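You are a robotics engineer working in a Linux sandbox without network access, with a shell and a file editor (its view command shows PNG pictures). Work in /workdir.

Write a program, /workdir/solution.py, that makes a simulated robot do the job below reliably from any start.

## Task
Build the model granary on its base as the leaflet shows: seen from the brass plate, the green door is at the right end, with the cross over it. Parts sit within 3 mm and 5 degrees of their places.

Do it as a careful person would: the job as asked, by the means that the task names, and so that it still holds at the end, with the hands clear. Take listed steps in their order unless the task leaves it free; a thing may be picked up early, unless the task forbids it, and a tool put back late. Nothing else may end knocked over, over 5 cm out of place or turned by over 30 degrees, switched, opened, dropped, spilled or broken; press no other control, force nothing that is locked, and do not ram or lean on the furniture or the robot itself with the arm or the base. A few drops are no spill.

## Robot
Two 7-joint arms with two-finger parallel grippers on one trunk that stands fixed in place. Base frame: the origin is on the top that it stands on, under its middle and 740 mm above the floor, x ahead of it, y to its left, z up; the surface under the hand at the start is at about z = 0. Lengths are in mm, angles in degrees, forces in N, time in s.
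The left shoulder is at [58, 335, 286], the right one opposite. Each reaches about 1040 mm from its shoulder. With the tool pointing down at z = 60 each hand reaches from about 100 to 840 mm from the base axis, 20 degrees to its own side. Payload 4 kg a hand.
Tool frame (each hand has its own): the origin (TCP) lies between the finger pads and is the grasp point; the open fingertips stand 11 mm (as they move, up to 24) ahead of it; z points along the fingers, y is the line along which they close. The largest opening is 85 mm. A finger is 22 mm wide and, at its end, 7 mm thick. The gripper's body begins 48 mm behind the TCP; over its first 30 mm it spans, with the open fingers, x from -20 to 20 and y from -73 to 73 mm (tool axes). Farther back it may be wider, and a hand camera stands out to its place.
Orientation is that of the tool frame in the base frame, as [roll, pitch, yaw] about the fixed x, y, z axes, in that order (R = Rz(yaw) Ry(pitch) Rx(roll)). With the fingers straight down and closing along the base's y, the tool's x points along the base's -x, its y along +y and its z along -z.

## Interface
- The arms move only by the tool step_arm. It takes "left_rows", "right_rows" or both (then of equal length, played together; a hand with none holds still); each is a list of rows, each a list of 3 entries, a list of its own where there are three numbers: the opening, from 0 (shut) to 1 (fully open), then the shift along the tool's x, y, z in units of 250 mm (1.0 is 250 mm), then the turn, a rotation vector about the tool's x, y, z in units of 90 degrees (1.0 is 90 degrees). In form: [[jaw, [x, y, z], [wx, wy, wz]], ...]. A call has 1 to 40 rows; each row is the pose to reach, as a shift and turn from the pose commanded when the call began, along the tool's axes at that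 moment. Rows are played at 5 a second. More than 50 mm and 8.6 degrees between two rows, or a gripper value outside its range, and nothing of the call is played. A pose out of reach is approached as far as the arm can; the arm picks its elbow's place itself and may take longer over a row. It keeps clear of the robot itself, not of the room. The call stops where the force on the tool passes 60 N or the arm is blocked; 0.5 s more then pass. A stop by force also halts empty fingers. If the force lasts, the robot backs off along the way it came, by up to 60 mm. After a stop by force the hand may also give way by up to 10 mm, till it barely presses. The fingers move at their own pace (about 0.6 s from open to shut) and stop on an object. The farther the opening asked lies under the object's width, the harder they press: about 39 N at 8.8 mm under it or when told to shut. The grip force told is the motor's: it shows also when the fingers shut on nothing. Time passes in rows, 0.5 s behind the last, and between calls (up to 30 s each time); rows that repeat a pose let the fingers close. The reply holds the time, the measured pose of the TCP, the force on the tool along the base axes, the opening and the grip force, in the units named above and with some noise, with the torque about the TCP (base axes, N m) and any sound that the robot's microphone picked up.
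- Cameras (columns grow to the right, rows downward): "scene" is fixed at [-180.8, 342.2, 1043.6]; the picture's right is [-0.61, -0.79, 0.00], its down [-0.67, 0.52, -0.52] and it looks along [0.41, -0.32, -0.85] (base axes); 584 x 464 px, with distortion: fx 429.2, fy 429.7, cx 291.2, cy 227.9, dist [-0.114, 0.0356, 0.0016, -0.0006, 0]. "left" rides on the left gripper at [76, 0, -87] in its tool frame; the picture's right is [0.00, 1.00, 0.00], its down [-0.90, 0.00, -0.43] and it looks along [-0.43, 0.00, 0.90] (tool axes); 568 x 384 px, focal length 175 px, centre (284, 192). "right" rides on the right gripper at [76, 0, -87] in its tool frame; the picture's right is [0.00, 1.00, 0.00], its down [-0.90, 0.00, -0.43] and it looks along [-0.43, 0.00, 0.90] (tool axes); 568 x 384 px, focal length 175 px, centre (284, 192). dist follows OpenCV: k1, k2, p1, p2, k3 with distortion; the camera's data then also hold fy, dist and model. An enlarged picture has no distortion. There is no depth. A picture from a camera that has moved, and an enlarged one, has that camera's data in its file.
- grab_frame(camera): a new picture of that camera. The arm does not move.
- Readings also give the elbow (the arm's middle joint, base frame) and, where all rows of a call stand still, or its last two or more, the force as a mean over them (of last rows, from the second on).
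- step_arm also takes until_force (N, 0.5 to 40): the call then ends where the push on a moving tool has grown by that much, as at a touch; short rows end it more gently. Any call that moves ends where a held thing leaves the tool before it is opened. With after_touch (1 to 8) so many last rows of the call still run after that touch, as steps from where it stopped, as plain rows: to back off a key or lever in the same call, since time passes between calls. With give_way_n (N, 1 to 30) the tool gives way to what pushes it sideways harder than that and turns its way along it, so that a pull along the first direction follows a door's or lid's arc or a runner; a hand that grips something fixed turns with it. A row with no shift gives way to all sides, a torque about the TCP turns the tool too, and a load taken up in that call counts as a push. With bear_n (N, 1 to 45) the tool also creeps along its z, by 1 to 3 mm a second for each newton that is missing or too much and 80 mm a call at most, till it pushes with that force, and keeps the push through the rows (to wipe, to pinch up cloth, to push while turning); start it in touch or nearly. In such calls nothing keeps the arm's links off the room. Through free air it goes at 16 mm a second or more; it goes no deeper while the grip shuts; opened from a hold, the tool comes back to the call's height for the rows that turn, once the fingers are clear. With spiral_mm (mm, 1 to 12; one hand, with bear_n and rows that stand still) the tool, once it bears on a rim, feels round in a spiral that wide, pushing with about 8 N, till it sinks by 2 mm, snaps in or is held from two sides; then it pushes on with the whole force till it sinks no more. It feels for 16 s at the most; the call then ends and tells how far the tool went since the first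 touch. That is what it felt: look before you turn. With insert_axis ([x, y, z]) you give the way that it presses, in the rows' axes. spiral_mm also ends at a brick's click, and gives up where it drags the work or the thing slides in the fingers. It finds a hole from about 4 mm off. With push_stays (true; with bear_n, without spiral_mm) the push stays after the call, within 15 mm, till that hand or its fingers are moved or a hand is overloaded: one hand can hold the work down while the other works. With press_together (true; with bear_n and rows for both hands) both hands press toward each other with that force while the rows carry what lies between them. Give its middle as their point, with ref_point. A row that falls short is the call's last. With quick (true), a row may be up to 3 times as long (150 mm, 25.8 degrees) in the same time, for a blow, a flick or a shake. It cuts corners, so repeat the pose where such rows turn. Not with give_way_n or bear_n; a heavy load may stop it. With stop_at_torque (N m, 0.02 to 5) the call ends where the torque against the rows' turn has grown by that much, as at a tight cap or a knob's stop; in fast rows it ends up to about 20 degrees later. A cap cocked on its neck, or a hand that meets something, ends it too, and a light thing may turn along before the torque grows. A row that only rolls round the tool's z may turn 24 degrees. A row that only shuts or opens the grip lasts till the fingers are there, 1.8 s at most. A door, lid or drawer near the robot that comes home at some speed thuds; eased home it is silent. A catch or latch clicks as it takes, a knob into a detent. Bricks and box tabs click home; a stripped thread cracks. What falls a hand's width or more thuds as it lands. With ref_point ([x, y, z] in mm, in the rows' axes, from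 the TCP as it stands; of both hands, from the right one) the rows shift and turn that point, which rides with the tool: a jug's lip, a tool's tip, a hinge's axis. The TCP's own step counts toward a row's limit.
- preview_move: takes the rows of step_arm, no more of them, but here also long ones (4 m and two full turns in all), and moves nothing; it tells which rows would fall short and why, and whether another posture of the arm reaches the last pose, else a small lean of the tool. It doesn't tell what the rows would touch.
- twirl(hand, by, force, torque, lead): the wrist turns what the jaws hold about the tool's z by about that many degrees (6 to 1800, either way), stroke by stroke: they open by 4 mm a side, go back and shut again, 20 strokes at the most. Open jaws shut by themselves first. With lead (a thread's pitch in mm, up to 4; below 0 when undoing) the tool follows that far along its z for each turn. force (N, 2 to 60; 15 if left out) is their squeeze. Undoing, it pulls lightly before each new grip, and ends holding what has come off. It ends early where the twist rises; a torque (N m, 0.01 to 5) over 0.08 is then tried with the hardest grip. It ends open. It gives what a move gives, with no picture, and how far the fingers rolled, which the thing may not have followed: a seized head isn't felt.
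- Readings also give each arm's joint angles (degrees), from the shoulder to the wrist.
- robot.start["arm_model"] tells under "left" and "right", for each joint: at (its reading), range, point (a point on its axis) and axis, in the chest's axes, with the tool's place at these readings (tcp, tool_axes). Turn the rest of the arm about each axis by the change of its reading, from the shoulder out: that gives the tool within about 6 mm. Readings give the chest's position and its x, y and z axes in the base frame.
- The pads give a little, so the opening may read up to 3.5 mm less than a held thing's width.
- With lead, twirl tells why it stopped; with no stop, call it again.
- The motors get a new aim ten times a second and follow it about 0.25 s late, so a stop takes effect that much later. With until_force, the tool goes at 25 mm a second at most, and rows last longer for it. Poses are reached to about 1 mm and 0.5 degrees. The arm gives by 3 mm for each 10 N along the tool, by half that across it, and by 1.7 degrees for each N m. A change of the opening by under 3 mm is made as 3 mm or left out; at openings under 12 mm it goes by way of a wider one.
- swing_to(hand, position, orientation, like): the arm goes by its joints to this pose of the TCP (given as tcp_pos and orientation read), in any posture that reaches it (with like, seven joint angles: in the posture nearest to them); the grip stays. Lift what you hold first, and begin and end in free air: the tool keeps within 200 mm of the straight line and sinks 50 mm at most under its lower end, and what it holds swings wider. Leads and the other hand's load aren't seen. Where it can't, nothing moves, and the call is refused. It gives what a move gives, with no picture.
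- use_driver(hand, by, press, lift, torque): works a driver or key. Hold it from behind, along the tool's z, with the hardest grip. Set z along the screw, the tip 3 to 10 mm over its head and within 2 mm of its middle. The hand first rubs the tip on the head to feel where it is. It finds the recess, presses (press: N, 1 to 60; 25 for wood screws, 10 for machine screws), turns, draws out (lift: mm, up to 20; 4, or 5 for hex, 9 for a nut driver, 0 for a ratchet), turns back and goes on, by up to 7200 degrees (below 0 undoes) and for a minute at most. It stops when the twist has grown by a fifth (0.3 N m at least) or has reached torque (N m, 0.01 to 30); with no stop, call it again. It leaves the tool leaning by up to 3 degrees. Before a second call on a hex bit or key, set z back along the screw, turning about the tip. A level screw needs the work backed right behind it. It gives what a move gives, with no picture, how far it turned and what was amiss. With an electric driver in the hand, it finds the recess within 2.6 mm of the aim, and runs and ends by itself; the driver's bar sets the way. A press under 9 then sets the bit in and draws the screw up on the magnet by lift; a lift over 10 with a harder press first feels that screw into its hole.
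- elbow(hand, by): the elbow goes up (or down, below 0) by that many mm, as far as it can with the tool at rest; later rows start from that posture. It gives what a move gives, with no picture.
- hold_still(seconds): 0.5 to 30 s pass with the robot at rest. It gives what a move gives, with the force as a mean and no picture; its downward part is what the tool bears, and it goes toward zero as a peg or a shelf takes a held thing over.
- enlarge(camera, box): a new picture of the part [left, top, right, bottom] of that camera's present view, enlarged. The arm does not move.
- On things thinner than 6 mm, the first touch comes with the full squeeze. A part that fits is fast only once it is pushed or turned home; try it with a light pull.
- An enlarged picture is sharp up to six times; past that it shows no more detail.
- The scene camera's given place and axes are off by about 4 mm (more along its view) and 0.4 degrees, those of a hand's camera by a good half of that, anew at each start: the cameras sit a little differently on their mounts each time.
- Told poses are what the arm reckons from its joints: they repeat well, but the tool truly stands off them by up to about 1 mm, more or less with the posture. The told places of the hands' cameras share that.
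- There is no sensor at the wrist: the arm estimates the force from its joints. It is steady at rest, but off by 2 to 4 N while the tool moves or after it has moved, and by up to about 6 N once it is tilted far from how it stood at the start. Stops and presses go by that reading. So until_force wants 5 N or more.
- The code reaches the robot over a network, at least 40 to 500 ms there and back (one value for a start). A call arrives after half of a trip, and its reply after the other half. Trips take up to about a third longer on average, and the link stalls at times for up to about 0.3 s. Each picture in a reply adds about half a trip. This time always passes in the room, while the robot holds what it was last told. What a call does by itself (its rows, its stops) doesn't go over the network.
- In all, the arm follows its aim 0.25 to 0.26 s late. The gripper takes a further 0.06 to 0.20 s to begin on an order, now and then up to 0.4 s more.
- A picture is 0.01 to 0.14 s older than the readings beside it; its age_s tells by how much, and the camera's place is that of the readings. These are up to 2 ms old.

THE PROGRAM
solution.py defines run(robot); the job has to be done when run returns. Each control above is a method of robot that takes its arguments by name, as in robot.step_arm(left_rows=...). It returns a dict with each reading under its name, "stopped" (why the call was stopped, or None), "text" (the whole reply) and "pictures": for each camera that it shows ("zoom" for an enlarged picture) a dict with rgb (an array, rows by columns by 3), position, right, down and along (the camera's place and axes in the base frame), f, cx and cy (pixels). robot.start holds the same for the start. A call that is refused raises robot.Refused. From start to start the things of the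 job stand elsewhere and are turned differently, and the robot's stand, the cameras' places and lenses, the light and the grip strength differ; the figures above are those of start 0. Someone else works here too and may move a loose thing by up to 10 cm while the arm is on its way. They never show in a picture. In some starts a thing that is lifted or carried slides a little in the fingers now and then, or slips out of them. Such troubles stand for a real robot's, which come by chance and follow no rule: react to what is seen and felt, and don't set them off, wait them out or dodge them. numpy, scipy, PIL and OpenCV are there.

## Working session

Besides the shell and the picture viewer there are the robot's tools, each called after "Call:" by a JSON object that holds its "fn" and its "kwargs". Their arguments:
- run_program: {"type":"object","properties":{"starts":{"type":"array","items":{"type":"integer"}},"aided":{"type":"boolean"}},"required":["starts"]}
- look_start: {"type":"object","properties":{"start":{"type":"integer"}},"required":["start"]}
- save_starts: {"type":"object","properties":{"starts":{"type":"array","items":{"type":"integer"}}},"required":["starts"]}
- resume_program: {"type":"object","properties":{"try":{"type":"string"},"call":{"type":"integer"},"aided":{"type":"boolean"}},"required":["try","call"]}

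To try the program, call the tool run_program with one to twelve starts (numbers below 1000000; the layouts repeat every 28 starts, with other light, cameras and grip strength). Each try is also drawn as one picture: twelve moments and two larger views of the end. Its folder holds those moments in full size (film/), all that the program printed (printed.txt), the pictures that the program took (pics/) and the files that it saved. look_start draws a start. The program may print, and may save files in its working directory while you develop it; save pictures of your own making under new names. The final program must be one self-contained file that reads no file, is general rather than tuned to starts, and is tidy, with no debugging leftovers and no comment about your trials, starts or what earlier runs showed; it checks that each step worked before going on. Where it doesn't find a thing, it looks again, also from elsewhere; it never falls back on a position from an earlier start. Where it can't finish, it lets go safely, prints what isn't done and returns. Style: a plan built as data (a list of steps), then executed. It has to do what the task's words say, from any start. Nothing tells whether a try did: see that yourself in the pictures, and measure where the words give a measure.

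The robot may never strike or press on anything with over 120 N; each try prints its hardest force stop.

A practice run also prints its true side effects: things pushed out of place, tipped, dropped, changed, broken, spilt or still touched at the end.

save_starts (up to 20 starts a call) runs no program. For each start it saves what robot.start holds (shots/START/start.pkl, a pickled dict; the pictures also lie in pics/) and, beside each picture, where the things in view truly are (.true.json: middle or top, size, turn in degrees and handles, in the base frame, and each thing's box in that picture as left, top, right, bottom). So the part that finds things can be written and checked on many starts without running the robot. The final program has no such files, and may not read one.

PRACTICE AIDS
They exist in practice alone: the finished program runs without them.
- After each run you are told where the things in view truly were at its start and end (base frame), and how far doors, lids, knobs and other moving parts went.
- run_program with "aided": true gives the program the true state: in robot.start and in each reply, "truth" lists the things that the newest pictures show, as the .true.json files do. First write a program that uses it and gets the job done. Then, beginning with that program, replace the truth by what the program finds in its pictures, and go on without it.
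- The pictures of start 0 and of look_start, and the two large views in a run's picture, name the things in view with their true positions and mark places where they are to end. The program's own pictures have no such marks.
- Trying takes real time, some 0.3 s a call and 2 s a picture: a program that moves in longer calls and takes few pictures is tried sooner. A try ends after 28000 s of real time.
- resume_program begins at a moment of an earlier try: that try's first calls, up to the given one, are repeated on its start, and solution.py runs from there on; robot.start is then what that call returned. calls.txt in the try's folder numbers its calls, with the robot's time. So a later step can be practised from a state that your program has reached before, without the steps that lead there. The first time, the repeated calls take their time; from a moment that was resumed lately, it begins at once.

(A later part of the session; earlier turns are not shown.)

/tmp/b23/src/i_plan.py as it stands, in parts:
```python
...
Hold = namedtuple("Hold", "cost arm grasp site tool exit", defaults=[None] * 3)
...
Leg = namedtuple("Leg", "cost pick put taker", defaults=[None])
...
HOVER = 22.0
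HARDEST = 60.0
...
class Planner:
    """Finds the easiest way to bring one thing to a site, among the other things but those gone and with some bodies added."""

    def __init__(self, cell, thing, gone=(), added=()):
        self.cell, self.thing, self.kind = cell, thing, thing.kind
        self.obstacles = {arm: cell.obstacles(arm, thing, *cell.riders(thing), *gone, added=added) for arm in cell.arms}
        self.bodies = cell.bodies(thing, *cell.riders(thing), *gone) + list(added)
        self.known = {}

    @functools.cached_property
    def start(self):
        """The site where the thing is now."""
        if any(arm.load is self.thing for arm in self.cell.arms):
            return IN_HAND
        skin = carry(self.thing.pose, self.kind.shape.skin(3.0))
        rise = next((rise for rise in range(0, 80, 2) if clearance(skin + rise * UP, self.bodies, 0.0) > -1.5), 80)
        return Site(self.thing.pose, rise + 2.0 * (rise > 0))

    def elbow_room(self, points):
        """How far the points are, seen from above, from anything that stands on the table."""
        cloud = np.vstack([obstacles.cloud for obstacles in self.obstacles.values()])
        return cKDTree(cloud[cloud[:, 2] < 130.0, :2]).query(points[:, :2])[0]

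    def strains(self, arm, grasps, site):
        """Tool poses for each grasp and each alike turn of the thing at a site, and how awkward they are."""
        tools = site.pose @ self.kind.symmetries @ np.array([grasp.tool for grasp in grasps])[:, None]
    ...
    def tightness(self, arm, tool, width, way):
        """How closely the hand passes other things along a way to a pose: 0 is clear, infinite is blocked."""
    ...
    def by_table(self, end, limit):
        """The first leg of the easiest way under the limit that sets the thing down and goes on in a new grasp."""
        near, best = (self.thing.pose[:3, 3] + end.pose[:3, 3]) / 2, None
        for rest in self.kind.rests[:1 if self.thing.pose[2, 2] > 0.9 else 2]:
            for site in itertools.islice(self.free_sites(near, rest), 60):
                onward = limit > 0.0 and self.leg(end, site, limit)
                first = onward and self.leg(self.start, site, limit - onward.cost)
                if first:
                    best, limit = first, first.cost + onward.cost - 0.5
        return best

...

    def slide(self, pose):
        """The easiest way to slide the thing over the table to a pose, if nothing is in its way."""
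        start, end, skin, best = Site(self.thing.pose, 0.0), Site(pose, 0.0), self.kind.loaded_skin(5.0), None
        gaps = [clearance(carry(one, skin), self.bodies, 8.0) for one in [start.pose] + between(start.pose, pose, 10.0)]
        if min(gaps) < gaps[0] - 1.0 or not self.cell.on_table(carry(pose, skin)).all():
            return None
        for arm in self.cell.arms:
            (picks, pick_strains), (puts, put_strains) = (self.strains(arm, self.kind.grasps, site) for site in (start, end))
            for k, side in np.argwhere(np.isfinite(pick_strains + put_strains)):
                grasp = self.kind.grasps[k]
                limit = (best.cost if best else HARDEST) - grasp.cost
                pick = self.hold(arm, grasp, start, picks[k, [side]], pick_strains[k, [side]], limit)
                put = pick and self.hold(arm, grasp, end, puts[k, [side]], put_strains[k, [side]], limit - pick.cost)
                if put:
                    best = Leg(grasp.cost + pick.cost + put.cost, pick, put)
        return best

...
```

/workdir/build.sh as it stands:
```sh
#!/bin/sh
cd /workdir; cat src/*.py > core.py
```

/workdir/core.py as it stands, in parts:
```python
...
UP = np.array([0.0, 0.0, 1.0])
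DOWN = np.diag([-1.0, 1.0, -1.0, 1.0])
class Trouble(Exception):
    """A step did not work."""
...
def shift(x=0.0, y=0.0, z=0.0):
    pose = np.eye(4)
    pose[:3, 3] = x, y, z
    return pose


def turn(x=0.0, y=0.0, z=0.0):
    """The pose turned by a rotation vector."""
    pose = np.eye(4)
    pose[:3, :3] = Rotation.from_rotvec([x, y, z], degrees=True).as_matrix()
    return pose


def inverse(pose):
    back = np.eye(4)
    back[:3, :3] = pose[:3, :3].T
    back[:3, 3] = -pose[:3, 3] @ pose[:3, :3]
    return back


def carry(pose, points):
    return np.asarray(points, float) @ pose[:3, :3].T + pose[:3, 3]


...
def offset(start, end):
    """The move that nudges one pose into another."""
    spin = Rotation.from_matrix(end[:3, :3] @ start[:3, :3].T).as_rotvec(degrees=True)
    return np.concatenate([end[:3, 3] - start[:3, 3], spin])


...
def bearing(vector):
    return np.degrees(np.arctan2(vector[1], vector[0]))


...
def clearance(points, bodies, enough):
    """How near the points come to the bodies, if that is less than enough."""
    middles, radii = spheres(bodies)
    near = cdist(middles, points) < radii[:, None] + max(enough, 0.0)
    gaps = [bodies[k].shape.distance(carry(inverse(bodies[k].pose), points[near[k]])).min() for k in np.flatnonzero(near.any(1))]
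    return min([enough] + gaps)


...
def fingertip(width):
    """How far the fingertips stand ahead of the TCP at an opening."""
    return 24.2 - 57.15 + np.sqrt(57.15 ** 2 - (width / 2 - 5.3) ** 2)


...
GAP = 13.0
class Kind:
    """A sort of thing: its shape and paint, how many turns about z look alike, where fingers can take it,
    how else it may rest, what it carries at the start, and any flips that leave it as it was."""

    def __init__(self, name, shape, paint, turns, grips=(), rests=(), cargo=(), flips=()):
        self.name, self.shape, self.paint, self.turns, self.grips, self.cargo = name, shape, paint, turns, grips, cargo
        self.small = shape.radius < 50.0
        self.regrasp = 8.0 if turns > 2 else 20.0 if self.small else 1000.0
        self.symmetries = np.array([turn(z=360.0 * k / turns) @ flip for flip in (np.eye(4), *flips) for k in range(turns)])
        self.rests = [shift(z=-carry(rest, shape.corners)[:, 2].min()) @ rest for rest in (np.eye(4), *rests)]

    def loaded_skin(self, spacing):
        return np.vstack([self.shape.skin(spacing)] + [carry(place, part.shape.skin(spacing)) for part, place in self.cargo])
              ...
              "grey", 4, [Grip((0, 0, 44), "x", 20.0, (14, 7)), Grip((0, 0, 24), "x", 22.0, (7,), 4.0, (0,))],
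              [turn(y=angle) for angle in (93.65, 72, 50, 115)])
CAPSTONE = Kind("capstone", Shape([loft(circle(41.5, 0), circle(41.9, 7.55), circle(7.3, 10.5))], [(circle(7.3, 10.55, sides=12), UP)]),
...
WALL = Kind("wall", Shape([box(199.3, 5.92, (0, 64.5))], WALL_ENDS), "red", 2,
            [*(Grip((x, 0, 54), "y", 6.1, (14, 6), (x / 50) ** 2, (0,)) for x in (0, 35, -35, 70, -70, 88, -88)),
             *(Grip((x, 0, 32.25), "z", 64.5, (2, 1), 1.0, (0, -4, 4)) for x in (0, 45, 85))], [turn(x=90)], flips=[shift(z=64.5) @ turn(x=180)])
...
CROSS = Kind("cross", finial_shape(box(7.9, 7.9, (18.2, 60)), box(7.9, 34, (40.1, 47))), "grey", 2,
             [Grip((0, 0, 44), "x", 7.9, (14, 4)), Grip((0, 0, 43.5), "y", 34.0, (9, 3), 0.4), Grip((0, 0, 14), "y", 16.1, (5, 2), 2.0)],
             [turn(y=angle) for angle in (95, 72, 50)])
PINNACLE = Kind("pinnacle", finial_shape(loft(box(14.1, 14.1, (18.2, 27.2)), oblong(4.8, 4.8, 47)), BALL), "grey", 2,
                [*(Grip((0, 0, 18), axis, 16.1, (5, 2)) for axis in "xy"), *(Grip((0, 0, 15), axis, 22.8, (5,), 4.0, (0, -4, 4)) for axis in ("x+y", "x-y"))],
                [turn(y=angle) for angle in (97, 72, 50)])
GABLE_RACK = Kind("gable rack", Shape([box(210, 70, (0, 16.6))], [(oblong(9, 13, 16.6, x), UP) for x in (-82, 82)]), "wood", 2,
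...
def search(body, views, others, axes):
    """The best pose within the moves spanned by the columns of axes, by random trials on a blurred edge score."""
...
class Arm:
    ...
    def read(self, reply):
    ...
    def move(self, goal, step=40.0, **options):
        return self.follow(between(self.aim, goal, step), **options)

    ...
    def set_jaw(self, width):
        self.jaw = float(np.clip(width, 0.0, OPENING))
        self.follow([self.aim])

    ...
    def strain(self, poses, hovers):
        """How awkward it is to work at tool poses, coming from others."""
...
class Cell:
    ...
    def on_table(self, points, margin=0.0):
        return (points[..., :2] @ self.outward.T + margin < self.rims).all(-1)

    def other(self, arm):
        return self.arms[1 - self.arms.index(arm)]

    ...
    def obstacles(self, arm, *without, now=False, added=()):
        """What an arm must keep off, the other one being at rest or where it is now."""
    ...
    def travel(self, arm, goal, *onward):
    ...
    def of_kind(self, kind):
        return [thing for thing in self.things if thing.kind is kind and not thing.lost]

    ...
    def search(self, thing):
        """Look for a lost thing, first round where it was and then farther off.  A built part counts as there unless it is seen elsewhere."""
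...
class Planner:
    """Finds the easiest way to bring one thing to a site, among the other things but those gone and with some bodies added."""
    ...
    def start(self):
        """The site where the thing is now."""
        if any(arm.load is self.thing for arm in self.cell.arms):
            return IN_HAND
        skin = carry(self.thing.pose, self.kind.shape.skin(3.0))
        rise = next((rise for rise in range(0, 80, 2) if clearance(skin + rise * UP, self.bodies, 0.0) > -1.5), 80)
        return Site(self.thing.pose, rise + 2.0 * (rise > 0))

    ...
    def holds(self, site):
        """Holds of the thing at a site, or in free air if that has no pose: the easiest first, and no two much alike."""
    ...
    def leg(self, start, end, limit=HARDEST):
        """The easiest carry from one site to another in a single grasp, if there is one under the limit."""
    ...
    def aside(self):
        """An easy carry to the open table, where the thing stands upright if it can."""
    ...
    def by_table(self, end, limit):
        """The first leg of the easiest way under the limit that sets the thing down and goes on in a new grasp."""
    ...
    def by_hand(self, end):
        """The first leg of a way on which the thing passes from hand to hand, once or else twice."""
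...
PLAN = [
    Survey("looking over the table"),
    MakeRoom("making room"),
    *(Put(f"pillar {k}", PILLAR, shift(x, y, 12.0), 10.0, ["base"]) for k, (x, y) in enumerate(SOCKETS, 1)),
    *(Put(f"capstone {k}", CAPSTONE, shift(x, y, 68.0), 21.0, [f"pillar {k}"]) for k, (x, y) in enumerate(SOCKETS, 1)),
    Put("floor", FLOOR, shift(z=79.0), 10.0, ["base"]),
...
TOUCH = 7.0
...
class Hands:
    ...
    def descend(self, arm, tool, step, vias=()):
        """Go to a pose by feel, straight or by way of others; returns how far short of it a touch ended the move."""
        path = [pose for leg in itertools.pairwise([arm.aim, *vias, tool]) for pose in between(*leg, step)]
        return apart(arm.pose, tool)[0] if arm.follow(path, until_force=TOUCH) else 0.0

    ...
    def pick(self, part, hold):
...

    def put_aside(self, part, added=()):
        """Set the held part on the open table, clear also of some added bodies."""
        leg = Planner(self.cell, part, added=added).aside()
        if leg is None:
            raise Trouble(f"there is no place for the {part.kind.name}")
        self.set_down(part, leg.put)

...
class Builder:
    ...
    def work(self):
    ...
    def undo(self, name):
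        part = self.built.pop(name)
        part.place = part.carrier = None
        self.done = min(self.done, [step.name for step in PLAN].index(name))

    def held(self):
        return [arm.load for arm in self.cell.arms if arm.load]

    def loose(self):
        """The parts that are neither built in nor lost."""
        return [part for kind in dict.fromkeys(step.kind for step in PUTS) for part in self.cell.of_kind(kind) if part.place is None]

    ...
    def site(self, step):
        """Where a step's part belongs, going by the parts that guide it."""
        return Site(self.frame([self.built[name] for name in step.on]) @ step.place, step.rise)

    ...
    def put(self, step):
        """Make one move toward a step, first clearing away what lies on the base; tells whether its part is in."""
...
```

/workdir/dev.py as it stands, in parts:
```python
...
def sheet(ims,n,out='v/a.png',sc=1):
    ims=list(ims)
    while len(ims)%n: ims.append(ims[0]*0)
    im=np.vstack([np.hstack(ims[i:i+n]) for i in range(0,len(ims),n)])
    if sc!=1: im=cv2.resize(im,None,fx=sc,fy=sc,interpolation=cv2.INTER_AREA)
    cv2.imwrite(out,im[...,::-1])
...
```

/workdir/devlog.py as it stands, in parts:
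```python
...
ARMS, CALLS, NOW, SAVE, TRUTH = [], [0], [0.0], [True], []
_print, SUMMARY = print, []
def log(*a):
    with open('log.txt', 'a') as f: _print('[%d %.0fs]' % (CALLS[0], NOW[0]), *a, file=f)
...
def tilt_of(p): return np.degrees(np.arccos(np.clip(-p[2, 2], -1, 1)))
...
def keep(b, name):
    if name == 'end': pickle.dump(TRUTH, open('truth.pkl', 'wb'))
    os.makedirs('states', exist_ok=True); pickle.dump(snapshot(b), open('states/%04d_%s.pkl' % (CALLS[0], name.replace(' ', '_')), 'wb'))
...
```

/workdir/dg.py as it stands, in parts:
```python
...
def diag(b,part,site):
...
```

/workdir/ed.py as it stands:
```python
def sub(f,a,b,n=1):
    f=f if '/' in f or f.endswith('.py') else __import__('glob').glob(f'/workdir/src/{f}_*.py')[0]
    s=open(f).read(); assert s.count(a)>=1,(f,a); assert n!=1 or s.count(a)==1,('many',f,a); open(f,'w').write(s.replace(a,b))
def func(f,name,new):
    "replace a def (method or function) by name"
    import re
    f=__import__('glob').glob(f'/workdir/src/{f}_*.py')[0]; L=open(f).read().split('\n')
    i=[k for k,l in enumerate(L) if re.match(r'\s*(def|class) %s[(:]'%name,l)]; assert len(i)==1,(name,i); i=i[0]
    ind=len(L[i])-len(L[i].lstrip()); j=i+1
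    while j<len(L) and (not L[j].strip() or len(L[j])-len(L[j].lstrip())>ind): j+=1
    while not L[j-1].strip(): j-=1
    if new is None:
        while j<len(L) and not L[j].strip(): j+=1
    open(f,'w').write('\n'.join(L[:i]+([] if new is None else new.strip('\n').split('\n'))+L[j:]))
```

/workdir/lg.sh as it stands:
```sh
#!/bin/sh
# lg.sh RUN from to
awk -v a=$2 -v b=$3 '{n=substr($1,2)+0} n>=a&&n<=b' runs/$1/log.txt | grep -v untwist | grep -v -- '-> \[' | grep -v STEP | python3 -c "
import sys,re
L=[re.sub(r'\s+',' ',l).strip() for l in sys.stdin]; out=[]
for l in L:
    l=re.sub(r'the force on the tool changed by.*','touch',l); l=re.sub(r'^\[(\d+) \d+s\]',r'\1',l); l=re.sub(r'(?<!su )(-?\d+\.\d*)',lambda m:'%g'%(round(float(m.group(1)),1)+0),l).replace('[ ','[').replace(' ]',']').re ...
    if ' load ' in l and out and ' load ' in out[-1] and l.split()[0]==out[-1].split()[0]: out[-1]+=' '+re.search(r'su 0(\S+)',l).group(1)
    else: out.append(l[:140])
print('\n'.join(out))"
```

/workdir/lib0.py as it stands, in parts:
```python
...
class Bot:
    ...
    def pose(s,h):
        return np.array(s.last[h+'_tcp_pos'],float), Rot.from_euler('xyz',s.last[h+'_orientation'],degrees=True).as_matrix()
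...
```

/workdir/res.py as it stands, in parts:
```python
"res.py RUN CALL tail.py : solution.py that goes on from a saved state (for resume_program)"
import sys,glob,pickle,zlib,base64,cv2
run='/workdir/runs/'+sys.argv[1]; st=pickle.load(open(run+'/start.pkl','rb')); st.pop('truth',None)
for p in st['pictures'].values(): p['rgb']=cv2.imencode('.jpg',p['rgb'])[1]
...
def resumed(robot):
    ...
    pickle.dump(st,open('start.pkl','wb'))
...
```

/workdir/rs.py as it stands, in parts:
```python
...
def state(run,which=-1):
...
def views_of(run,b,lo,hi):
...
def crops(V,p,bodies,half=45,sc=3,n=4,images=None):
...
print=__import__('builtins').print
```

```bash
cd /workdir; for r in runs/0*; do [ -f $r/log.txt ] && awk -v R=${r#runs/} '/FORCED/{f=1} / placed /{n++} /SLIP/{if(!f){k=$0; sub(/.*SLIP /,"",k); sub(/ at.*/,"",k); s=s" "k"@"$2}; f=0} /not where it was/{k=$0; sub(/.*: the /,"",k); sub(/ is not.*/,"",k); s=s" MOVED:"k"@"$2} END{if(n>10) printf "%s(%d)%s; ", R, n, s}' $r/log.txt; done | sed 's/_start/_/g; s/\]//g'
```

```text
016_0(20) capstone@377s; 016_3(19); 017_14(20); 017_16(20) MOVED:pinnacle@1080s; 017_18(15) pillar@269s capstone@479s capstone@528s MOVED:door gable@896s MOVED:door gable@928s; 017_20(15); 017_4(20); 017_5(14) pillar@253s plain gable@731s; 017_8(20); 017_9(20); 019_10(20); 019_12(20); 019_17(20); 019_18(20) pillar@332s; 019_19(20); 019_20(19) pillar@288s MOVED:capstone@476s capstone@697s floor@792s; 019_21(16) wall@805s; 019_23(19); 019_6(20); 019_7(18) MOVED:cross@1084s; 023_13(20) MOVED:base@940s; 023_2(20) pillar@134s pillar@364s; 023_20(20); 023_21(20) wall@788s roof@903s roof@944s; 023_22(20); 023_23(16) MOVED:capstone@564s wall@904s; 023_24(20) MOVED:base@180s MOVED:base@1151s; 023_25(20) capstone@418s floor@736s; 023_26(20); 023_27(20)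 pillar@275s door gable@818s; 023_5(20); 023_7(20); 027_0(15) pillar@231s MOVED:pillar@323s wall@1184s; 027_1(16) capstone@466s capstone@780s; 027_10(12); 027_11(20) MOVED:pillar@578s capstone@811s MOVED:capstone@893s plain gable@1270s; 027_12(17); 027_14(20) MOVED:capstone@447s; 027_15(19) pillar@630s; 027_3(14); 027_4(18); 027_6(16); 027_8(20) capstone@451s MOVED:base@826s wall@1157s cross@1704s; 027_9(20); 
```

```bash
cd /workdir; export OMP_NUM_THREADS=1; cat > t64.py <<'E'
"t64.py RUN which kind lo hi : crops of loose things of a kind + diagnosis"
from rs import *
import collections,dev
exec(open('dg.py').read().split('def why')[1].split('if __name__')[0].join(['def why','']))
b=state(sys.argv[1],sys.argv[2] if sys.argv[2]!='-1' else -1); W=views_of(sys.argv[1],b,int(sys.argv[4]),int(sys.argv[5])); V=sum(W.values(),[]); ims=[]
for p in b.loose():
    if p.kind.name==sys.argv[3]:
        P=Planner(b.cell,p); print(p.pose[:3,3],'up',p.pose[:3,2],'x',p.pose[:3,0],'rise',P.start.rise,'in base',(inverse(b.built['base'].pose)@p.pose)[:3,3]); diag(b,p,P.start)
        big=p.shape.radius>50
        ims+=crops(V,carry(p.pose,p.shape.centre),[t.body for t in b.loose() if t.kind is p.kind],half=140 if big else 70,sc=1 if big else 2)[:4]
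dev.sheet(ims,4)
E
python3 t64.py 027_start0 -1 wall 942 959
```

```text
[ 515.72 -512.87   20.74] up [0.98 0.19 0.02] x [-0.19  0.98  0.  ] rise 12.0 in base [307.87  96.    21.66]
   left of 4100 {'forearm': 14, 'low': 181, 'wall rack0': 88} 0 []
   right of 4100 {'low': 423, 'forearm': 27, 'gable rack0': 160, 'wall rack0': 1084, 'wall0': 272} 0 []
[ 617.78 -504.16   21.38] up [-0.99 -0.14  0.07] x [ 0.14 -0.99  0.  ] rise 6.0 in base [318.25 197.9   22.3 ]
   left of 4100 {'low': 163, 'forearm': 10, 'wall rack0': 38} 0 []
   right of 4100 {'low': 385, 'forearm': 29, 'wall rack0': 1240, 'wall0': 240} 0 []
```

View /workdir/v/a.png

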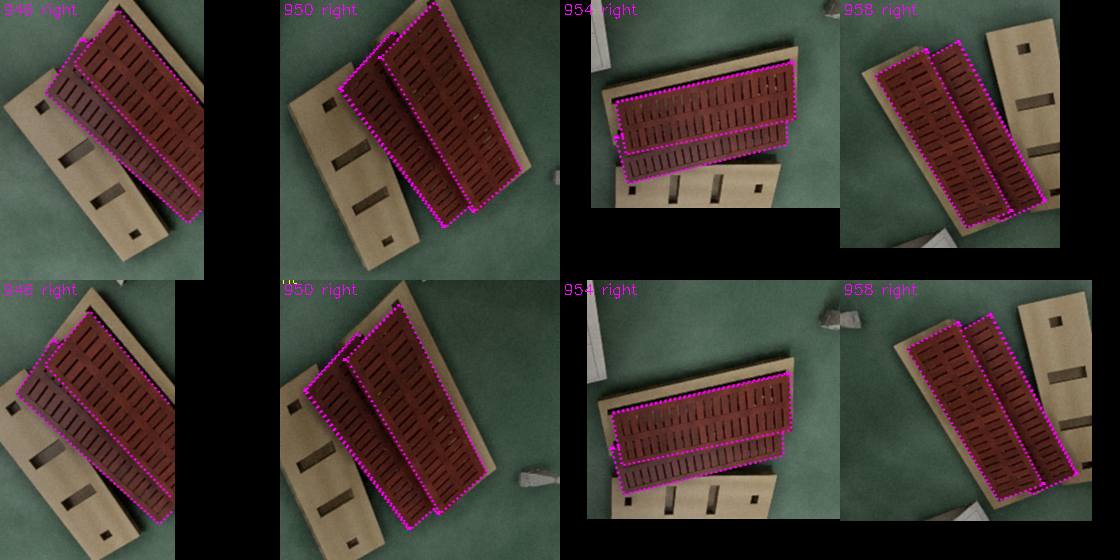

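```bash
cd /workdir; export OMP_NUM_THREADS=1; for a in "1 wall 895 923" "3 plain_gable 943 1010" "4 cross 940 974" "15 pinnacle 990 1036"; do set -- $a; grep "SLIP\|found\|clear_way\|set_down" runs/027_start$1/log.txt | tail -3 | cut -c1-110; python3 t64.py 027_start$1 -1 "$(echo $2 | tr _ ' ')" $3 $4; cp v/a.png /tmp/s$1.png; done; python3 -c "
import cv2,numpy as np
I=[cv2.imread('/tmp/s%d.png'%k)[-280:] for k in (1,3,4,15)]; I=[cv2.copyMakeBorder(i,0,0,0,1120-i.shape[1],0) for i in I]; cv2.imwrite('v/a.png',np.vstack(I))"
```

```text
[700 954s]  found capstone [359.31 395.23   0.74] up [ 0. -0.  1.] lost []
[864 1158s]    SLIP wall at [ 568.32 -352.13  237.1 ] width 0.0
[884 1177s]  found wall [ 565.59 -399.44    3.13] up [-0.94 -0.14  0.32] lost []
[ 565.59 -399.44    3.13] up [-0.94 -0.14  0.32] x [ 0.15 -0.99  0.  ] rise 0.0 in base [214.49 351.37   4.81]
   left of 4100 {'low': 63} 0 []
   right of 4100 {'low': 133, 'bounds': 12} 0 []
[790 1014s]    SLIP plain gable at [260.52  70.88 173.84] width 6.8
[943 1196s] PRINT plain gable: the plain gable has not been found
[989 1255s]  found plain gable [291.99  87.57  31.58] up [ 0.95 -0.3  -0.  ] lost []
[291.99  87.57  31.58] up [ 0.95 -0.3  -0.  ] x [0.1  0.32 0.94] rise 82.0 in base [-48.68   8.5   31.38]
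   left of 278 {'forearm': 12, 'base0': 12, 'low': 6} 0 []
   right of 278 {'forearm': 118, 'base0': 26, 'low': 10} 0 []
[734 933s]  found plain gable [ 478.02 -251.12   29.27] up [-0.93  0.37  0.03] lost []
[859 1104s]    SLIP wall at [ 542.39 -118.43  199.95] width 0.0
[876 1119s]  found wall [ 537.92 -107.8     1.75] up [ 0. -0.  1.] lost []
[418.45 -40.46   8.03] up [ 0.54  0.84 -0.09] x [-0.09 -0.05 -1.  ] rise 0.0 in base [-45.07  74.24   7.8 ]
   left of 1812 {'low': 12, 'base0': 50, 'forearm': 4} 0 []
   right of 1812 {'low': 8, 'base0': 48} 0 []
[941 1515s]  found cross [ 250.94 -144.53    9.97] up [-0.2  -0.98 -0.09] lost []
[1000 1613s]    SLIP pinnacle at [ 570.41 -166.72  245.54] width 6.1
[1016 1635s]  found pinnacle [ 527.59 -154.96    9.26] up [ 0.23  0.97 -0.11] lost []
[ 526.4  -154.31    9.89] up [ 0.25  0.96 -0.11] x [-0.97  0.25 -0.  ] rise 0.0 in base [168.32 205.76  10.11]
   left of 1872 {'leaflet0': 37, 'forearm': 14, 'low': 3} 52 ['0.7+1.1+0.9/14', '0.7+1.1+0.9/14', '1.1+1.0+0.9/14', '1.1+1.0+0.9/14', '0.7+0.8+1.6/4']
   right of 1872 {'low': 20, 'wall rack0': 2, 'leaflet0': 42} 70 ['0.7+0.1+0.9/14', '0.7+0.1+0.9/14', '1.1+0.1+0.9/14', '1.1+0.1+0.9/14', '1.1+0.1+0.9/14']
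```

View /workdir/v/a.png

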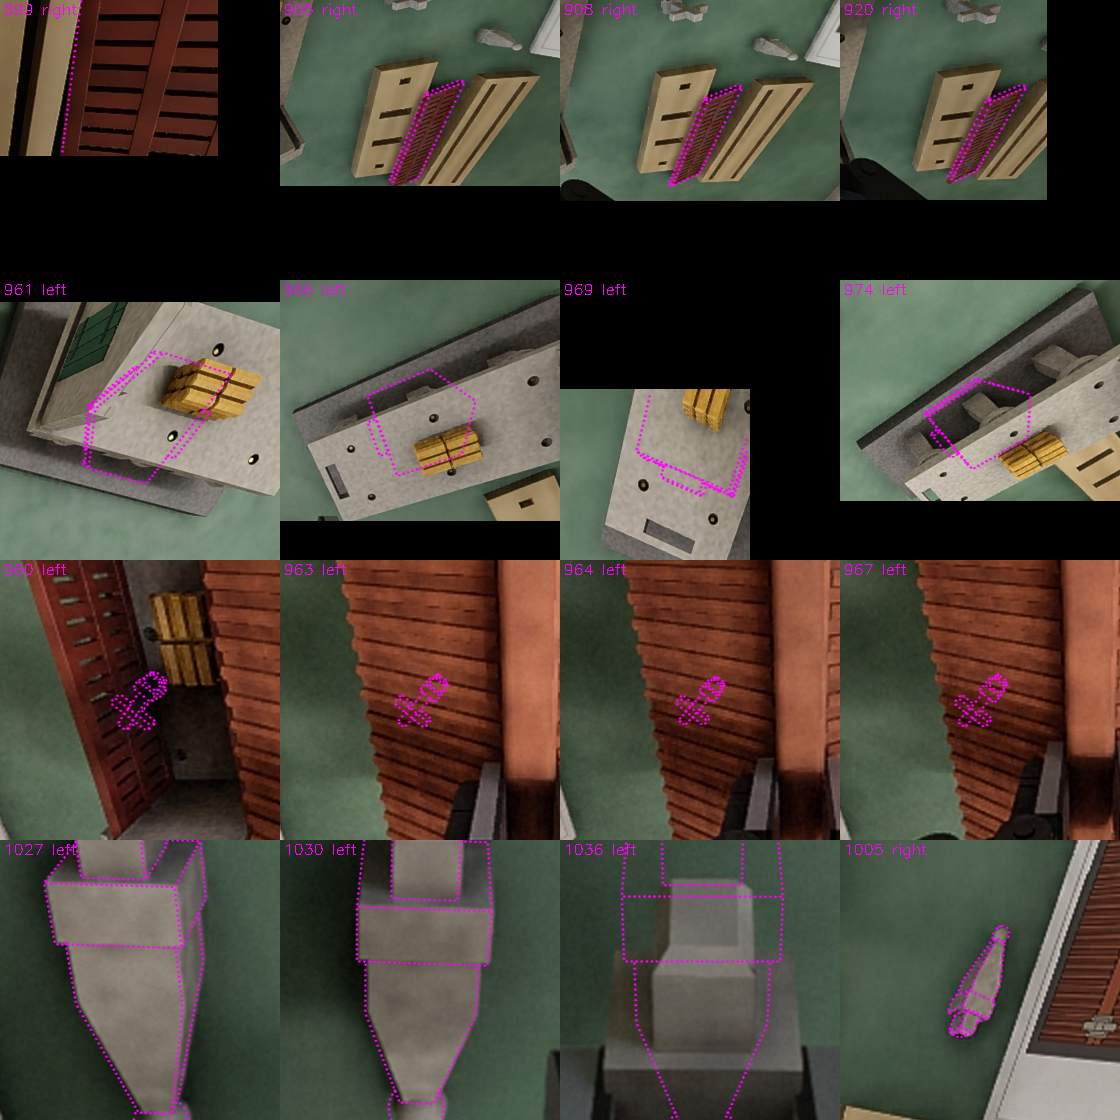

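```bash
cd /workdir; export OMP_NUM_THREADS=1; ./lg.sh 027_start15 1016 1060 | cut -c1-130; sed -n '/^def hunt/,$p' src/g_find.py; grep -n "^def \|^class " src/g_find.py
```

```text
1016 found pinnacle [527.6 -155 9.3] up [0.2 1 -0.1] lost []
1016 pick pinnacle [527.6 -155 9.3] left cost 3.5 tilt 4 width 16.1 rise 0 exit [0 0 1]
1030 fit#353 measure pinnacle [-1.4 0.4 0.5 0.1 1.5 -1.1] su 0.57 n 267
1031 home_in err [-0.4 -0.4 -0.7 0 0 0.2]
1032 descend short 0 err [-0.7 0.1 -0.2 0 -0.1 0.2] F [0.2 -0.2 0.4]
1033 jaw 6.1 -> 15.8 32N F [-0.1 0.4 -0.5]
1036 fit#354 load pinnacle [0 0.1 -0.8 0 0.1 -0.1] su 0.41 n 165 .41 .12 .42 .40
1036 PRINT pinnacle: the pinnacle cannot be
1036 PRINT pinnacle: the pinnacle cannot be
1036 PRINT pinnacle: the pinnacle cannot be
1036 PRINT pinnacle: the pinnacle cannot be
1036 PRINT pinnacle: the pinnacle cannot be
1036 PRINT pinnacle: the pinnacle cannot be
1036 PRINT pinnacle: the pinnacle cannot be
1036 PRINT Stopped: no way is left for pinnacle. Not done: pinnacle, centring the roof.
1037 descend short 0 err [0.1 -0.2 0.1 0 -0.1 -0.3] F [0.2 -0.5 -1.3]
def hunt(part, views, things, fixtures, table, radius):
    """The pose of a lost part, if the views show it plainly within a radius of where it was."""
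    kind, middle = part.kind, part.pose[:3, 3]
    grid, levels = Grid(middle[:2] - radius, middle[:2] + radius, 3.0), np.arange(-3.0, min(middle[2] + 130.0, 270.0), 3.0)
    found = [clues(view, kind, things, fixtures, table) for view in views]
    volume = np.full((len(levels), *grid.size[::-1], 2), (-1.0, 0.0), np.float16)
    for k, level in list(enumerate(levels))[1:-1]:
        seen = sum(grid.rectify(view, image * np.float32(heights <= level)[..., None], level) for view, (image, heights) in zip(views, found))
        volume[k, 1:-1, 1:-1] = (seen[..., :2] / (seen[..., 2:] + 1.5)).clip(-1, 1)[1:-1, 1:-1]
    known = fixtures + [thing.body for thing in things]
    best, least = None, 0.4
    for k, pose in enumerate([part.pose, *itertools.islice(likely_anyhow(kind, volume, np.append(grid.low, levels[0]), grid.cell), 20)]):
        for slack in ((5, 5, 6, 15, 15, 15), (2, 2, 3, 6, 6, 6)):
            pivot = pose[:3, :3] @ kind.shape.centre
            one = fit(Body(kind.shape, pose), views, known, freedom(slack, pivot=pivot), freedom((3, 3, 3, 8, 8, 8), pivot=pivot))
            pose = one.pose
        quality = one.support * one.count / (one.count + 20)
        if quality > least and credible(Body(kind.shape, one.pose), views, known):
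            best, least = one.pose, quality + 0.1 * (k == 0)
    return best


7:def paints(view):
18:def unexplained(view, known, table):
24:def evidence(images, views, grid):
36:def template(kind, rest):
52:def likely_poses(kind, rest, maps, grid, count):
81:def likeness(body, views, images):
97:def overlap(body, others):
105:def recognise(wanted, views, known, table, least):
131:def panel_contrast(panel, pose, views, bodies):
149:def relief(view, things):
160:def clues(view, kind, things, fixtures, table):
180:def likely_anyhow(kind, volume, low, cell):
217:def credible(body, views, known):
226:def hunt(part, views, things, fixtures, table, radius):
```

```bash
cd /workdir; export OMP_NUM_THREADS=1; sed -n '149,225p' src/g_find.py; ls runs/027_start15/states | tail -4; cat > t65.py <<'E'
from rs import *
import time
for w in ('1016','1036_pin'):
    b=state('027_start15',w); step=PLAN[b.done]; part=b.cell.of_kind(PINNACLE)[0]; P=Planner(b.cell,part); site=b.site(step); t=time.time()
    s=P.leg(P.start,site); bt=P.by_table(site,60); bh=P.by_hand(site); a=P.aside()
    print(w,part.unwanted,part.pose[:3,2],[l and (round(l.cost,1),l.pick.arm.name,l.put.site.pose[:3,3].round(),round(tilt_of(l.put.tool))) for l in (s,bt,bh,a)],len(P.holds(site)),'%.0fs'%(time.time()-t))
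    print([(h.arm.name,offset(np.eye(4),h.grasp.tool).round()) for h in (P.holds(P.start)[:1]+([bh.pick,bh.taker] if bh else []))])
E
python3 t65.py
```

```text
def relief(view, things):
    """For each pixel, the height of the thing that it shows, and which thing that is, counted from 1."""
    codes = np.zeros(view.size[::-1], np.uint16)
    for k, thing in enumerate(things, 1):
        points = carry(thing.pose, thing.shape.skin(2.0))
        pixels = view.project(points).round().astype(int)
        shown = view.shows(pixels)
        np.maximum.at(codes, (pixels[shown, 1], pixels[shown, 0]), 64 * points[shown, 2].clip(0, 900).astype(np.uint16) + k)
    return np.divmod(ndimage.grey_closing(ndimage.grey_dilation(codes, 3), 5), 64)


def clues(view, kind, things, fixtures, table):
    """For each pixel: how its paint speaks for a part, how near an unexplained edge is, and whether it counts; then its relief."""
    heights, owners = relief(view, things)
    _, red, wood, grey = np.moveaxis(paints(view) / np.float32(100), -1, 0)
    suits, odd = red if kind.paint == "red" else wood + grey, np.ones_like(red)
    light, blue = np.log(cv2.GaussianBlur(view.rgb.mean(2, dtype=np.float32), (0, 0), 1.0) + 20.0), tints(view)[1]
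    edges = cv2.Canny(np.uint8(90 * (light - 2.9)), 18, 36) * (ndimage.grey_dilation(suits, 5) > 0.5)
    bodies = [thing.body for thing in things]
    for k in np.unique(owners[owners > 0]):
        own = owners == k
        if (things[k - 1].kind.paint == "red") == (kind.paint == "red"):
            odd[own] = np.maximum((light[own] - np.percentile(light[own], 70)) / 0.12, (np.percentile(blue[own], 30) - blue[own]) / 0.05) - 1
        points, stretch = edge_points(bodies[k - 1], view, bodies, 8.0)
        cv2.polylines(edges, view.project(np.stack([points - stretch / 2, points + stretch / 2], 1)).round().astype(np.int32), False, 0, 5)
    telling = view.silhouette([table]) & ~ndimage.binary_dilation(view.silhouette(fixtures + view.screens), iterations=3)
    counts = ~ndimage.binary_dilation(view.silhouette(view.screens[:2]), iterations=3)
    nearness = np.exp(-(ndimage.distance_transform_edt(edges == 0) / 2.5) ** 2)
    return np.float16(np.dstack([telling * (suits * odd.clip(0, 1) - 3 * (1 - suits)), counts * nearness, counts])), heights


def likely_anyhow(kind, volume, low, cell):
    """The poses that suit a volume of clues best, bred from random ones."""
    dice, shape = np.random.default_rng(0), kind.shape
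    inside = dice.uniform(shape.corners.min(0), shape.corners.max(0), (2000, 3))
    sharp = shape.edges[np.einsum("ej,ej->e", shape.edges[:, 2], shape.edges[:, 3]) < 0.8]
    lengths = np.linalg.norm(sharp[:, 1] - sharp[:, 0], axis=1)
    sharp, along = dice.choice(sharp, 60, p=lengths / lengths.sum()), dice.random((60, 1))
    probes = np.vstack([inside[shape.distance(inside) < -0.5][:30], sharp[:, 0] * along + sharp[:, 1] * (1 - along)]) - shape.centre

    def scores(spins, middles):
        points = (spins.as_matrix().astype(np.float32) @ np.float32(probes.T / cell) + np.float32((middles - low) / cell + 0.5)[..., None])
        cells = np.ravel_multi_index(np.moveaxis(points.astype(np.int16), 1, 0)[::-1], volume.shape[:3], mode="clip")
        return volume.reshape(-1, 2)[cells[:, :30], 0].mean(1) + 2.0 * volume.reshape(-1, 2)[cells[:, 30:], 1].mean(1)

    count, chances = 20000, np.float64(volume.sum(-1).clip(1e-3, None).ravel()) ** 4
    spins = Rotation.from_rotvec(dice.normal(size=(count, 3)) * dice.choice([0.0, 0.3, 2.0], (count, 1)))
    spins = Rotation.from_rotvec(dice.uniform(0, 2 * np.pi, (count, 1)) * UP) * spins * Rotation.from_matrix(dice.choice(kind.rests, count)[:, :3, :3])
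    middles = np.transpose(np.unravel_index(dice.choice(len(chances), count, p=chances / chances.sum()), volume.shape[:3]))[:, ::-1] * cell + low
    middles -= spins.apply(dice.choice(probes, count))
    best = scores(spins, middles)
    for count, rounds, stride in ((5000, 8, 0.15), (1500, 25, 0.1), (500, 50, 0.04)):
        keep = np.argsort(-best)[:count]
        spins, middles, best = spins[keep], middles[keep], best[keep]
        for _ in range(rounds):
            steps = dice.normal(0, stride, (2, count, 3)) * dice.random((count, 1))
            trial = Rotation.from_rotvec(2.0 * steps[0]) * spins, middles + shape.radius * steps[1]
            score = scores(*trial)
            better = (score > best)[:, None]
            spins, middles = Rotation.from_quat(np.where(better, trial[0].as_quat(), spins.as_quat())), np.where(better, trial[1], middles)
            best = np.maximum(best, score)
    traits = np.hstack([middles / shape.radius, 0.6 * spins.apply(UP)])
    while best.max() > 0.2:
        k = best.argmax()
        yield shift(*middles[k]) @ turn(*spins[k].as_rotvec(degrees=True)) @ shift(*-shape.centre)
        best[np.linalg.norm(traits - traits[k], axis=1) < 0.2] = 0.0


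def credible(body, views, known):
    """Whether a body is seen from two sides, and is for the most part clear of the table and the known ones."""
    skin = carry(body.pose, body.shape.skin(5.0))
    buried = np.min([shape.distance(carry(inverse(pose), skin)) for shape, pose in known], axis=0) < -2.0
    eyes = [view.eye for view in views if len(edge_points(body, view, known, 7.0)[0]) >= 8]
    return (buried.mean() < 0.3 and lowest(body) > -5.0 and cdist(spheres([body])[0], spheres(known)[0]).min() > 6.0
            and any(np.linalg.norm(eye - eyes[0]) > 60.0 for eye in eyes))


1000_recover.pkl
1016_pinnacle.pkl
1036_pinnacle.pkl
1044_end.pkl
1016 False [ 0.23  0.97 -0.11] [(np.float64(15.4), 'left', array([343., 134., 198.]), 100), (np.float64(2.8), 'right', array([461., -35.,  10.]), 3), None, (np.float64(2.8), 'right', array([478., -91.,  10.]), 3)] 27 28s
[('right', array([-21.,   0.,  10.,   0.,  70.,   0.]))]
1036_pin False [ 0.25  0.96 -0.11] [None, None, None, None] 27 10s
[('left', array([  0.,  23.,  21.,  62.,  62., -74.]))]
```

```bash
cd /workdir; export OMP_NUM_THREADS=1; grep -n "\.rests" src/g_find.py src/i_plan.py sim.py reg.py th.py | cut -c1-170; python3 - <<'E'
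from ed import *
sub('c','''    how else it may rest, what it carries at the start, and any flips that leave it as it was."""

    def __init__(self, name, shape, paint, turns, grips=(), rests=(), cargo=(), flips=()):''','''    how else it may rest, at what angles it may lean, what it carries at the start, and any flips that leave it as it was."""

    def __init__(self, name, shape, paint, turns, grips=(), rests=(), leans=(), cargo=(), flips=()):''')
sub('c','''        self.rests = [shift(z=-carry(rest, shape.corners)[:, 2].min()) @ rest for rest in (np.eye(4), *rests)]
''','''        attitudes = (np.eye(4), *rests, *(turn(y=angle) for angle in leans))
        self.attitudes = [shift(z=-carry(attitude, shape.corners)[:, 2].min()) @ attitude for attitude in attitudes]
        self.rests = self.attitudes[:1 + len(rests)]
''')
sub('c','[turn(y=angle) for angle in (93.65, 72, 50, 115)]','[turn(y=93.65)], (72, 50, 115)')
sub('c','[turn(y=angle) for angle in (95, 72, 50)]','[turn(y=95)], (72, 50)')
sub('c','[turn(y=angle) for angle in (97, 72, 50)]','[turn(y=97), turn(y=97) @ turn(z=90)], (72, 50)')
sub('g','kind.rests','kind.attitudes',0)
sub('i','self.kind.rests[:1 if self.thing.pose[2, 2] > 0.9 else 2]','self.kind.rests[:1 if self.thing.pose[2, 2] > 0.9 else None]')
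sub('i','''    def elbow_room(self, points):
        """How far the points are, seen from above, from anything that stands on the table."""
        cloud = np.vstack([obstacles.cloud for obstacles in self.obstacles.values()])
        return cKDTree(cloud[cloud[:, 2] < 130.0, :2]).query(points[:, :2])[0]
''','''    @functools.cached_property
    def footprints(self):
        cloud = np.vstack([obstacles.cloud for obstacles in self.obstacles.values()])
        return cKDTree(cloud[cloud[:, 2] < 130.0, :2])

    def elbow_room(self, points):
        """How far the points are, seen from above, from anything that stands on the table."""
        return self.footprints.query(points[:, :2])[0]
''')
sub('i','''    def slide(self, pose):''','''    def open_ways(self):
        """Shifts by which nothing keeps the thing from being drawn toward open table, the most useful first."""
        skin, ways = carry(self.thing.pose, self.kind.shape.skin(5.0)) + 2.0 * UP, []
        gap, room = clearance(skin, self.bodies, 0.0), self.elbow_room(skin).clip(0, 50).mean()
        for heading in bearing(self.thing.pose[:, 0]) + np.arange(0, 360, 15):
            for way in (carry(turn(z=heading), [far, 0.0, 0.0]) for far in range(10, 220, 10)):
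                if clearance(skin + way, self.bodies, 0.0) < gap - 1.5 or not self.cell.on_table(skin + way).all():
                    break
                ways.append((self.elbow_room(skin + way).clip(0, 50).mean() - room - 0.05 * np.linalg.norm(way), way))
        return [way for gain, way in sorted(ways, key=lambda pair: -pair[0]) if gain > 5.0]

    def drag(self):
        """The easiest way to press the shut fingers on a lying thing and draw it toward open table, if there is one."""
        skin, middle = (carry(self.thing.pose, points) for points in (self.kind.shape.skin(3.0), self.kind.shape.centre))
        top = shift(*middle[:2], skin[np.linalg.norm((skin - middle)[:, :2], axis=1) < 10.0, 2].max())
        tools = np.array([top @ turn(z=yaw) @ DOWN @ turn(y=tilt) @ shift(11.0 * np.sign(tilt), 0.0, -fingertip(0.0))
                          for yaw in range(0, 360, 20) for tilt in range(-45, 46, 15)])
        holds = [Hold(strain + 8.0 * (1.0 + tool[2, 2]) + self.tightness(arm, tool, 0.0, HOVER * UP), arm, None, None, tool)
                 for arm in self.cell.arms for tool, strain in zip(tools, arm.strain(tools, tools)) if strain < HARDEST]
        holds = sorted((hold for hold in holds if hold.cost < HARDEST), key=lambda hold: hold.cost)
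        for way, hold in itertools.product(self.open_ways()[:30] if np.ptp(skin[:, 2]) < 45.0 else (), holds[:30]):
            if np.isfinite(self.tightness(hold.arm, hold.tool, 0.0, way)):
                return Leg(hold.cost, hold, hold._replace(tool=shift(*way) @ hold.tool))
        return None

    def slide(self, pose):''')
sub('k','''    def put_aside(self''','''    def drag(self, part, leg):
        """Draw a lying part along under the shut fingers, and look where it has got to."""
        arm, way = leg.pick.arm, leg.put.tool @ inverse(leg.pick.tool)
        arm.set_jaw(0.0)
        self.cell.travel(arm, shift(z=HOVER) @ leg.pick.tool, leg.pick.tool, leg.put.tool)
        if 0.0 < self.descend(arm, shift(z=-8.0) @ leg.pick.tool, 3.0) < 14.0:
            arm.move(way @ arm.aim, 5.5, bear_n=TOUCH, insert_axis=(-UP @ arm.aim[:3, :3]).tolist())
            part.pose = way @ part.pose
        arm.move(shift(z=HOVER) @ arm.aim, 12.0)
        arm.set_jaw(GAP)
        self.cell.search(part)

    def put_aside(self''')
E
sh build.sh; cat > t66.py <<'E'
from rs import *
import time
for r,k in (('027_start0',WALL),('027_start1',WALL),('027_start4',CROSS)):
    b=state(r)
    for p in b.loose():
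        if p.kind is k:
            t=time.time(); l=Planner(b.cell,p).drag(); print(r,p.pose[:3,3],l and (l.cost,l.pick.arm.name,l.pick.tool[:3,3],tilt_of(l.pick.tool),(l.put.tool-l.pick.tool)[:3,3]),'%.0fs'%(time.time()-t))
E
python3 t66.py; for r in 0 1 4; do ls runs/027_start$r/states | tail -2; done
```

```text
src/g_find.py:112:        for rest in (rest for rest in kind.rests if rest[2, 2] > -0.99):
src/g_find.py:196:    spins = Rotation.from_rotvec(dice.uniform(0, 2 * np.pi, (count, 1)) * UP) * spins * Rotation.from_matrix(dice.choice(kind.rests, count)[:, :3, :3])
src/i_plan.py:167:        for limit, rest in itertools.product((2.5, 10.0, HARDEST), self.kind.rests):
src/i_plan.py:177:        for rest in self.kind.rests[:1 if self.thing.pose[2, 2] > 0.9 else 2]:
sim.py:8:        a.lens[:3,:3]=Rotation.from_matrix(a.lens[:3,:3]).as_matrix(); a.aim=a.pose=c.rests[a]; a.joints=np.zeros(7); a.shunned=[]
027_start0 [ 515.72 -512.87   20.74] (np.float64(2.938866369065222), 'right', array([ 542.98, -506.89,   50.47]), np.float64(15.000000000000018), array([-196.54,  -37.06,    0.  ])) 2s
027_start0 [ 617.78 -504.16   21.38] (np.float64(2.6321700123525975), 'right', array([ 590.09, -507.14,   53.24]), np.float64(14.99999999999997), array([158.82, -19.43,   0.  ])) 1s
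027_start1 [ 565.59 -399.44    3.13] (np.float64(0.002051080507861729), 'right', array([ 535.4 , -403.96,   43.86]), np.float64(0.0), array([  31.42, -207.64,    0.  ])) 1s
027_start4 [418.45 -40.46   8.03] (np.float64(2.7375367479112303), 'right', array([436.82, -14.43,  36.46]), np.float64(29.999999999999964), array([48.74, 11.14,  0.  ])) 1s
0959_front_wall.pkl
0961_end.pkl
0923_back_wall.pkl
0928_end.pkl
0974_cross.pkl
0978_end.pkl
```

```bash
cd /workdir; export OMP_NUM_THREADS=1; python3 - <<'E'
from ed import *
func('l','clear_way','''
    def clear_way(self, part):
        """Let the fingers get at a part: have a loose neighbour set aside, or draw the part away, or else take off what was built last."""
        def free_without(gone):
            planner = Planner(self.cell, part, gone)
            return planner.holds(planner.start)

        skin, hemmed_in = carry(part.pose, part.shape.skin(5.0)), not free_without([])
        others = [other for other in self.loose() if other is not part and not other.unwanted]
        neighbours, built = sorted(others, key=lambda other: clearance(skin, [other.body], 200.0))[:3], list(self.built.values())[1:]
        for count, neighbour in enumerate(neighbours, 1):
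            if hemmed_in and free_without(neighbours[:count]):
                neighbour.unwanted = True
                return
        if part not in self.held() and (leg := Planner(self.cell, part).drag()):
            self.hands.drag(part, leg)
        elif hemmed_in and free_without(neighbours + built):
            built[-1].unwanted = True
            self.undo(list(self.built)[-1])
        else:
            raise Trouble(f"the {part.kind.name} cannot be moved")
''')
E
sh build.sh; cat > e15.py <<'E'
def run(robot):
    "go on with the work from the saved state, for a few steps"
    global PLAN
    b=resumed(robot); PLAN=PLAN[:b.done+STEPS]
    try: b.work()
    except Trouble as e: print('STOP',e)
    except Exception: print('CRASH'); log(traceback.format_exc())
    keep(b,'end'); _print('built',len(b.built)-1,'t %.0f'%NOW[0],' | '.join(SUMMARY)[-600:])
STEPS=1
E
python3 res.py 027_start4 974 e15.py
```

```text
(no output)
```

Call:
{"fn": "resume_program", "kwargs": {"try": "027_start4", "call": 974, "aided": true}}

```text
start 4: the program ran to its end; ended at 1596 s after 198 calls; force stops 0; side effects: none; picture: runs/032_start4/film.png
truly, at the start (base frame, mm): granary base middle [354.0, -98.0, 11.0], turned -79.0 degrees; granary pillar middle [278.0, 55.0, 39.0], turned -77.0 degrees; pillar capstone middle [274.0, 484.0, 6.0], turned -136.0 degrees; granary pillar middle [121.0, 112.0, 39.0], turned 163.0 degrees; pillar capstone middle [198.0, -63.0, 6.0], turned -131.0 degrees; granary pillar middle [377.0, 154.0, 39.0], turned -105.0 degrees; pillar capstone middle [39.0, 161.0, 6.0], turned 153.0 degrees; granary pillar middle [507.0, 12.0, 39.0], turned -94.0 degrees; pillar capstone middle [516.0, 449.0, 6.0], turned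 138.0 degrees; granary pillar middle [204.0, -175.0, 39.0], turned -110.0 degrees; pillar capstone middle [359.0, 392.0, 6.0], turned 31.0 degrees; granary pillar middle [494.0, -93.0, 39.0], turned -32.0 degrees; pillar capstone middle [269.0, 337.0, 6.0], turned -95.0 degrees; granary floor middle [268.0, -343.0, 19.0], turned 7.0 degrees; door gable middle [499.0, -312.0, 59.0], turned 108.0 degrees; plain gable middle [517.0, -365.0, 59.0], turned -72.0 degrees
truly, at the end (base frame, mm): granary base middle [354.0, -98.0, 11.0], turned -79.0 degrees; granary pillar middle [311.0, -28.0, 50.0], turned 101.0 degrees; pillar capstone middle [398.0, -170.0, 73.0], turned 97.0 degrees; pillar capstone middle [311.0, -28.0, 73.0], turned 60.0 degrees; granary pillar middle [341.0, -180.0, 50.0], turned 101.0 degrees; granary pillar middle [368.0, -16.0, 50.0], turned 101.0 degrees; pillar capstone middle [341.0, -180.0, 73.0], turned 122.0 degrees; granary pillar middle [326.0, -104.0, 50.0], turned -169.0 degrees; pillar capstone middle [383.0, -93.0, 73.0], turned 166.0 degrees; granary pillar middle [383.0, -93.0, 50.0], turned -170.0 degrees; pillar capstone middle [368.0, -16.0, 73.0], turned -115.0 degrees; granary floor middle [355.0, -99.0, 97.0], turned 101.0 degrees; door gable middle [374.0, -201.0, 133.0], turned -79.0 degrees; plain gable middle [335.0, 3.0, 133.0], turned 101.0 degrees; roof cross middle [374.0, -201.0, 227.0], turned -79.0 degrees; roof pinnacle middle [761.0, -292.0, 27.0], turned -95.0 degrees
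built 19 t 1596 1086:cross: cross is not where it was
```

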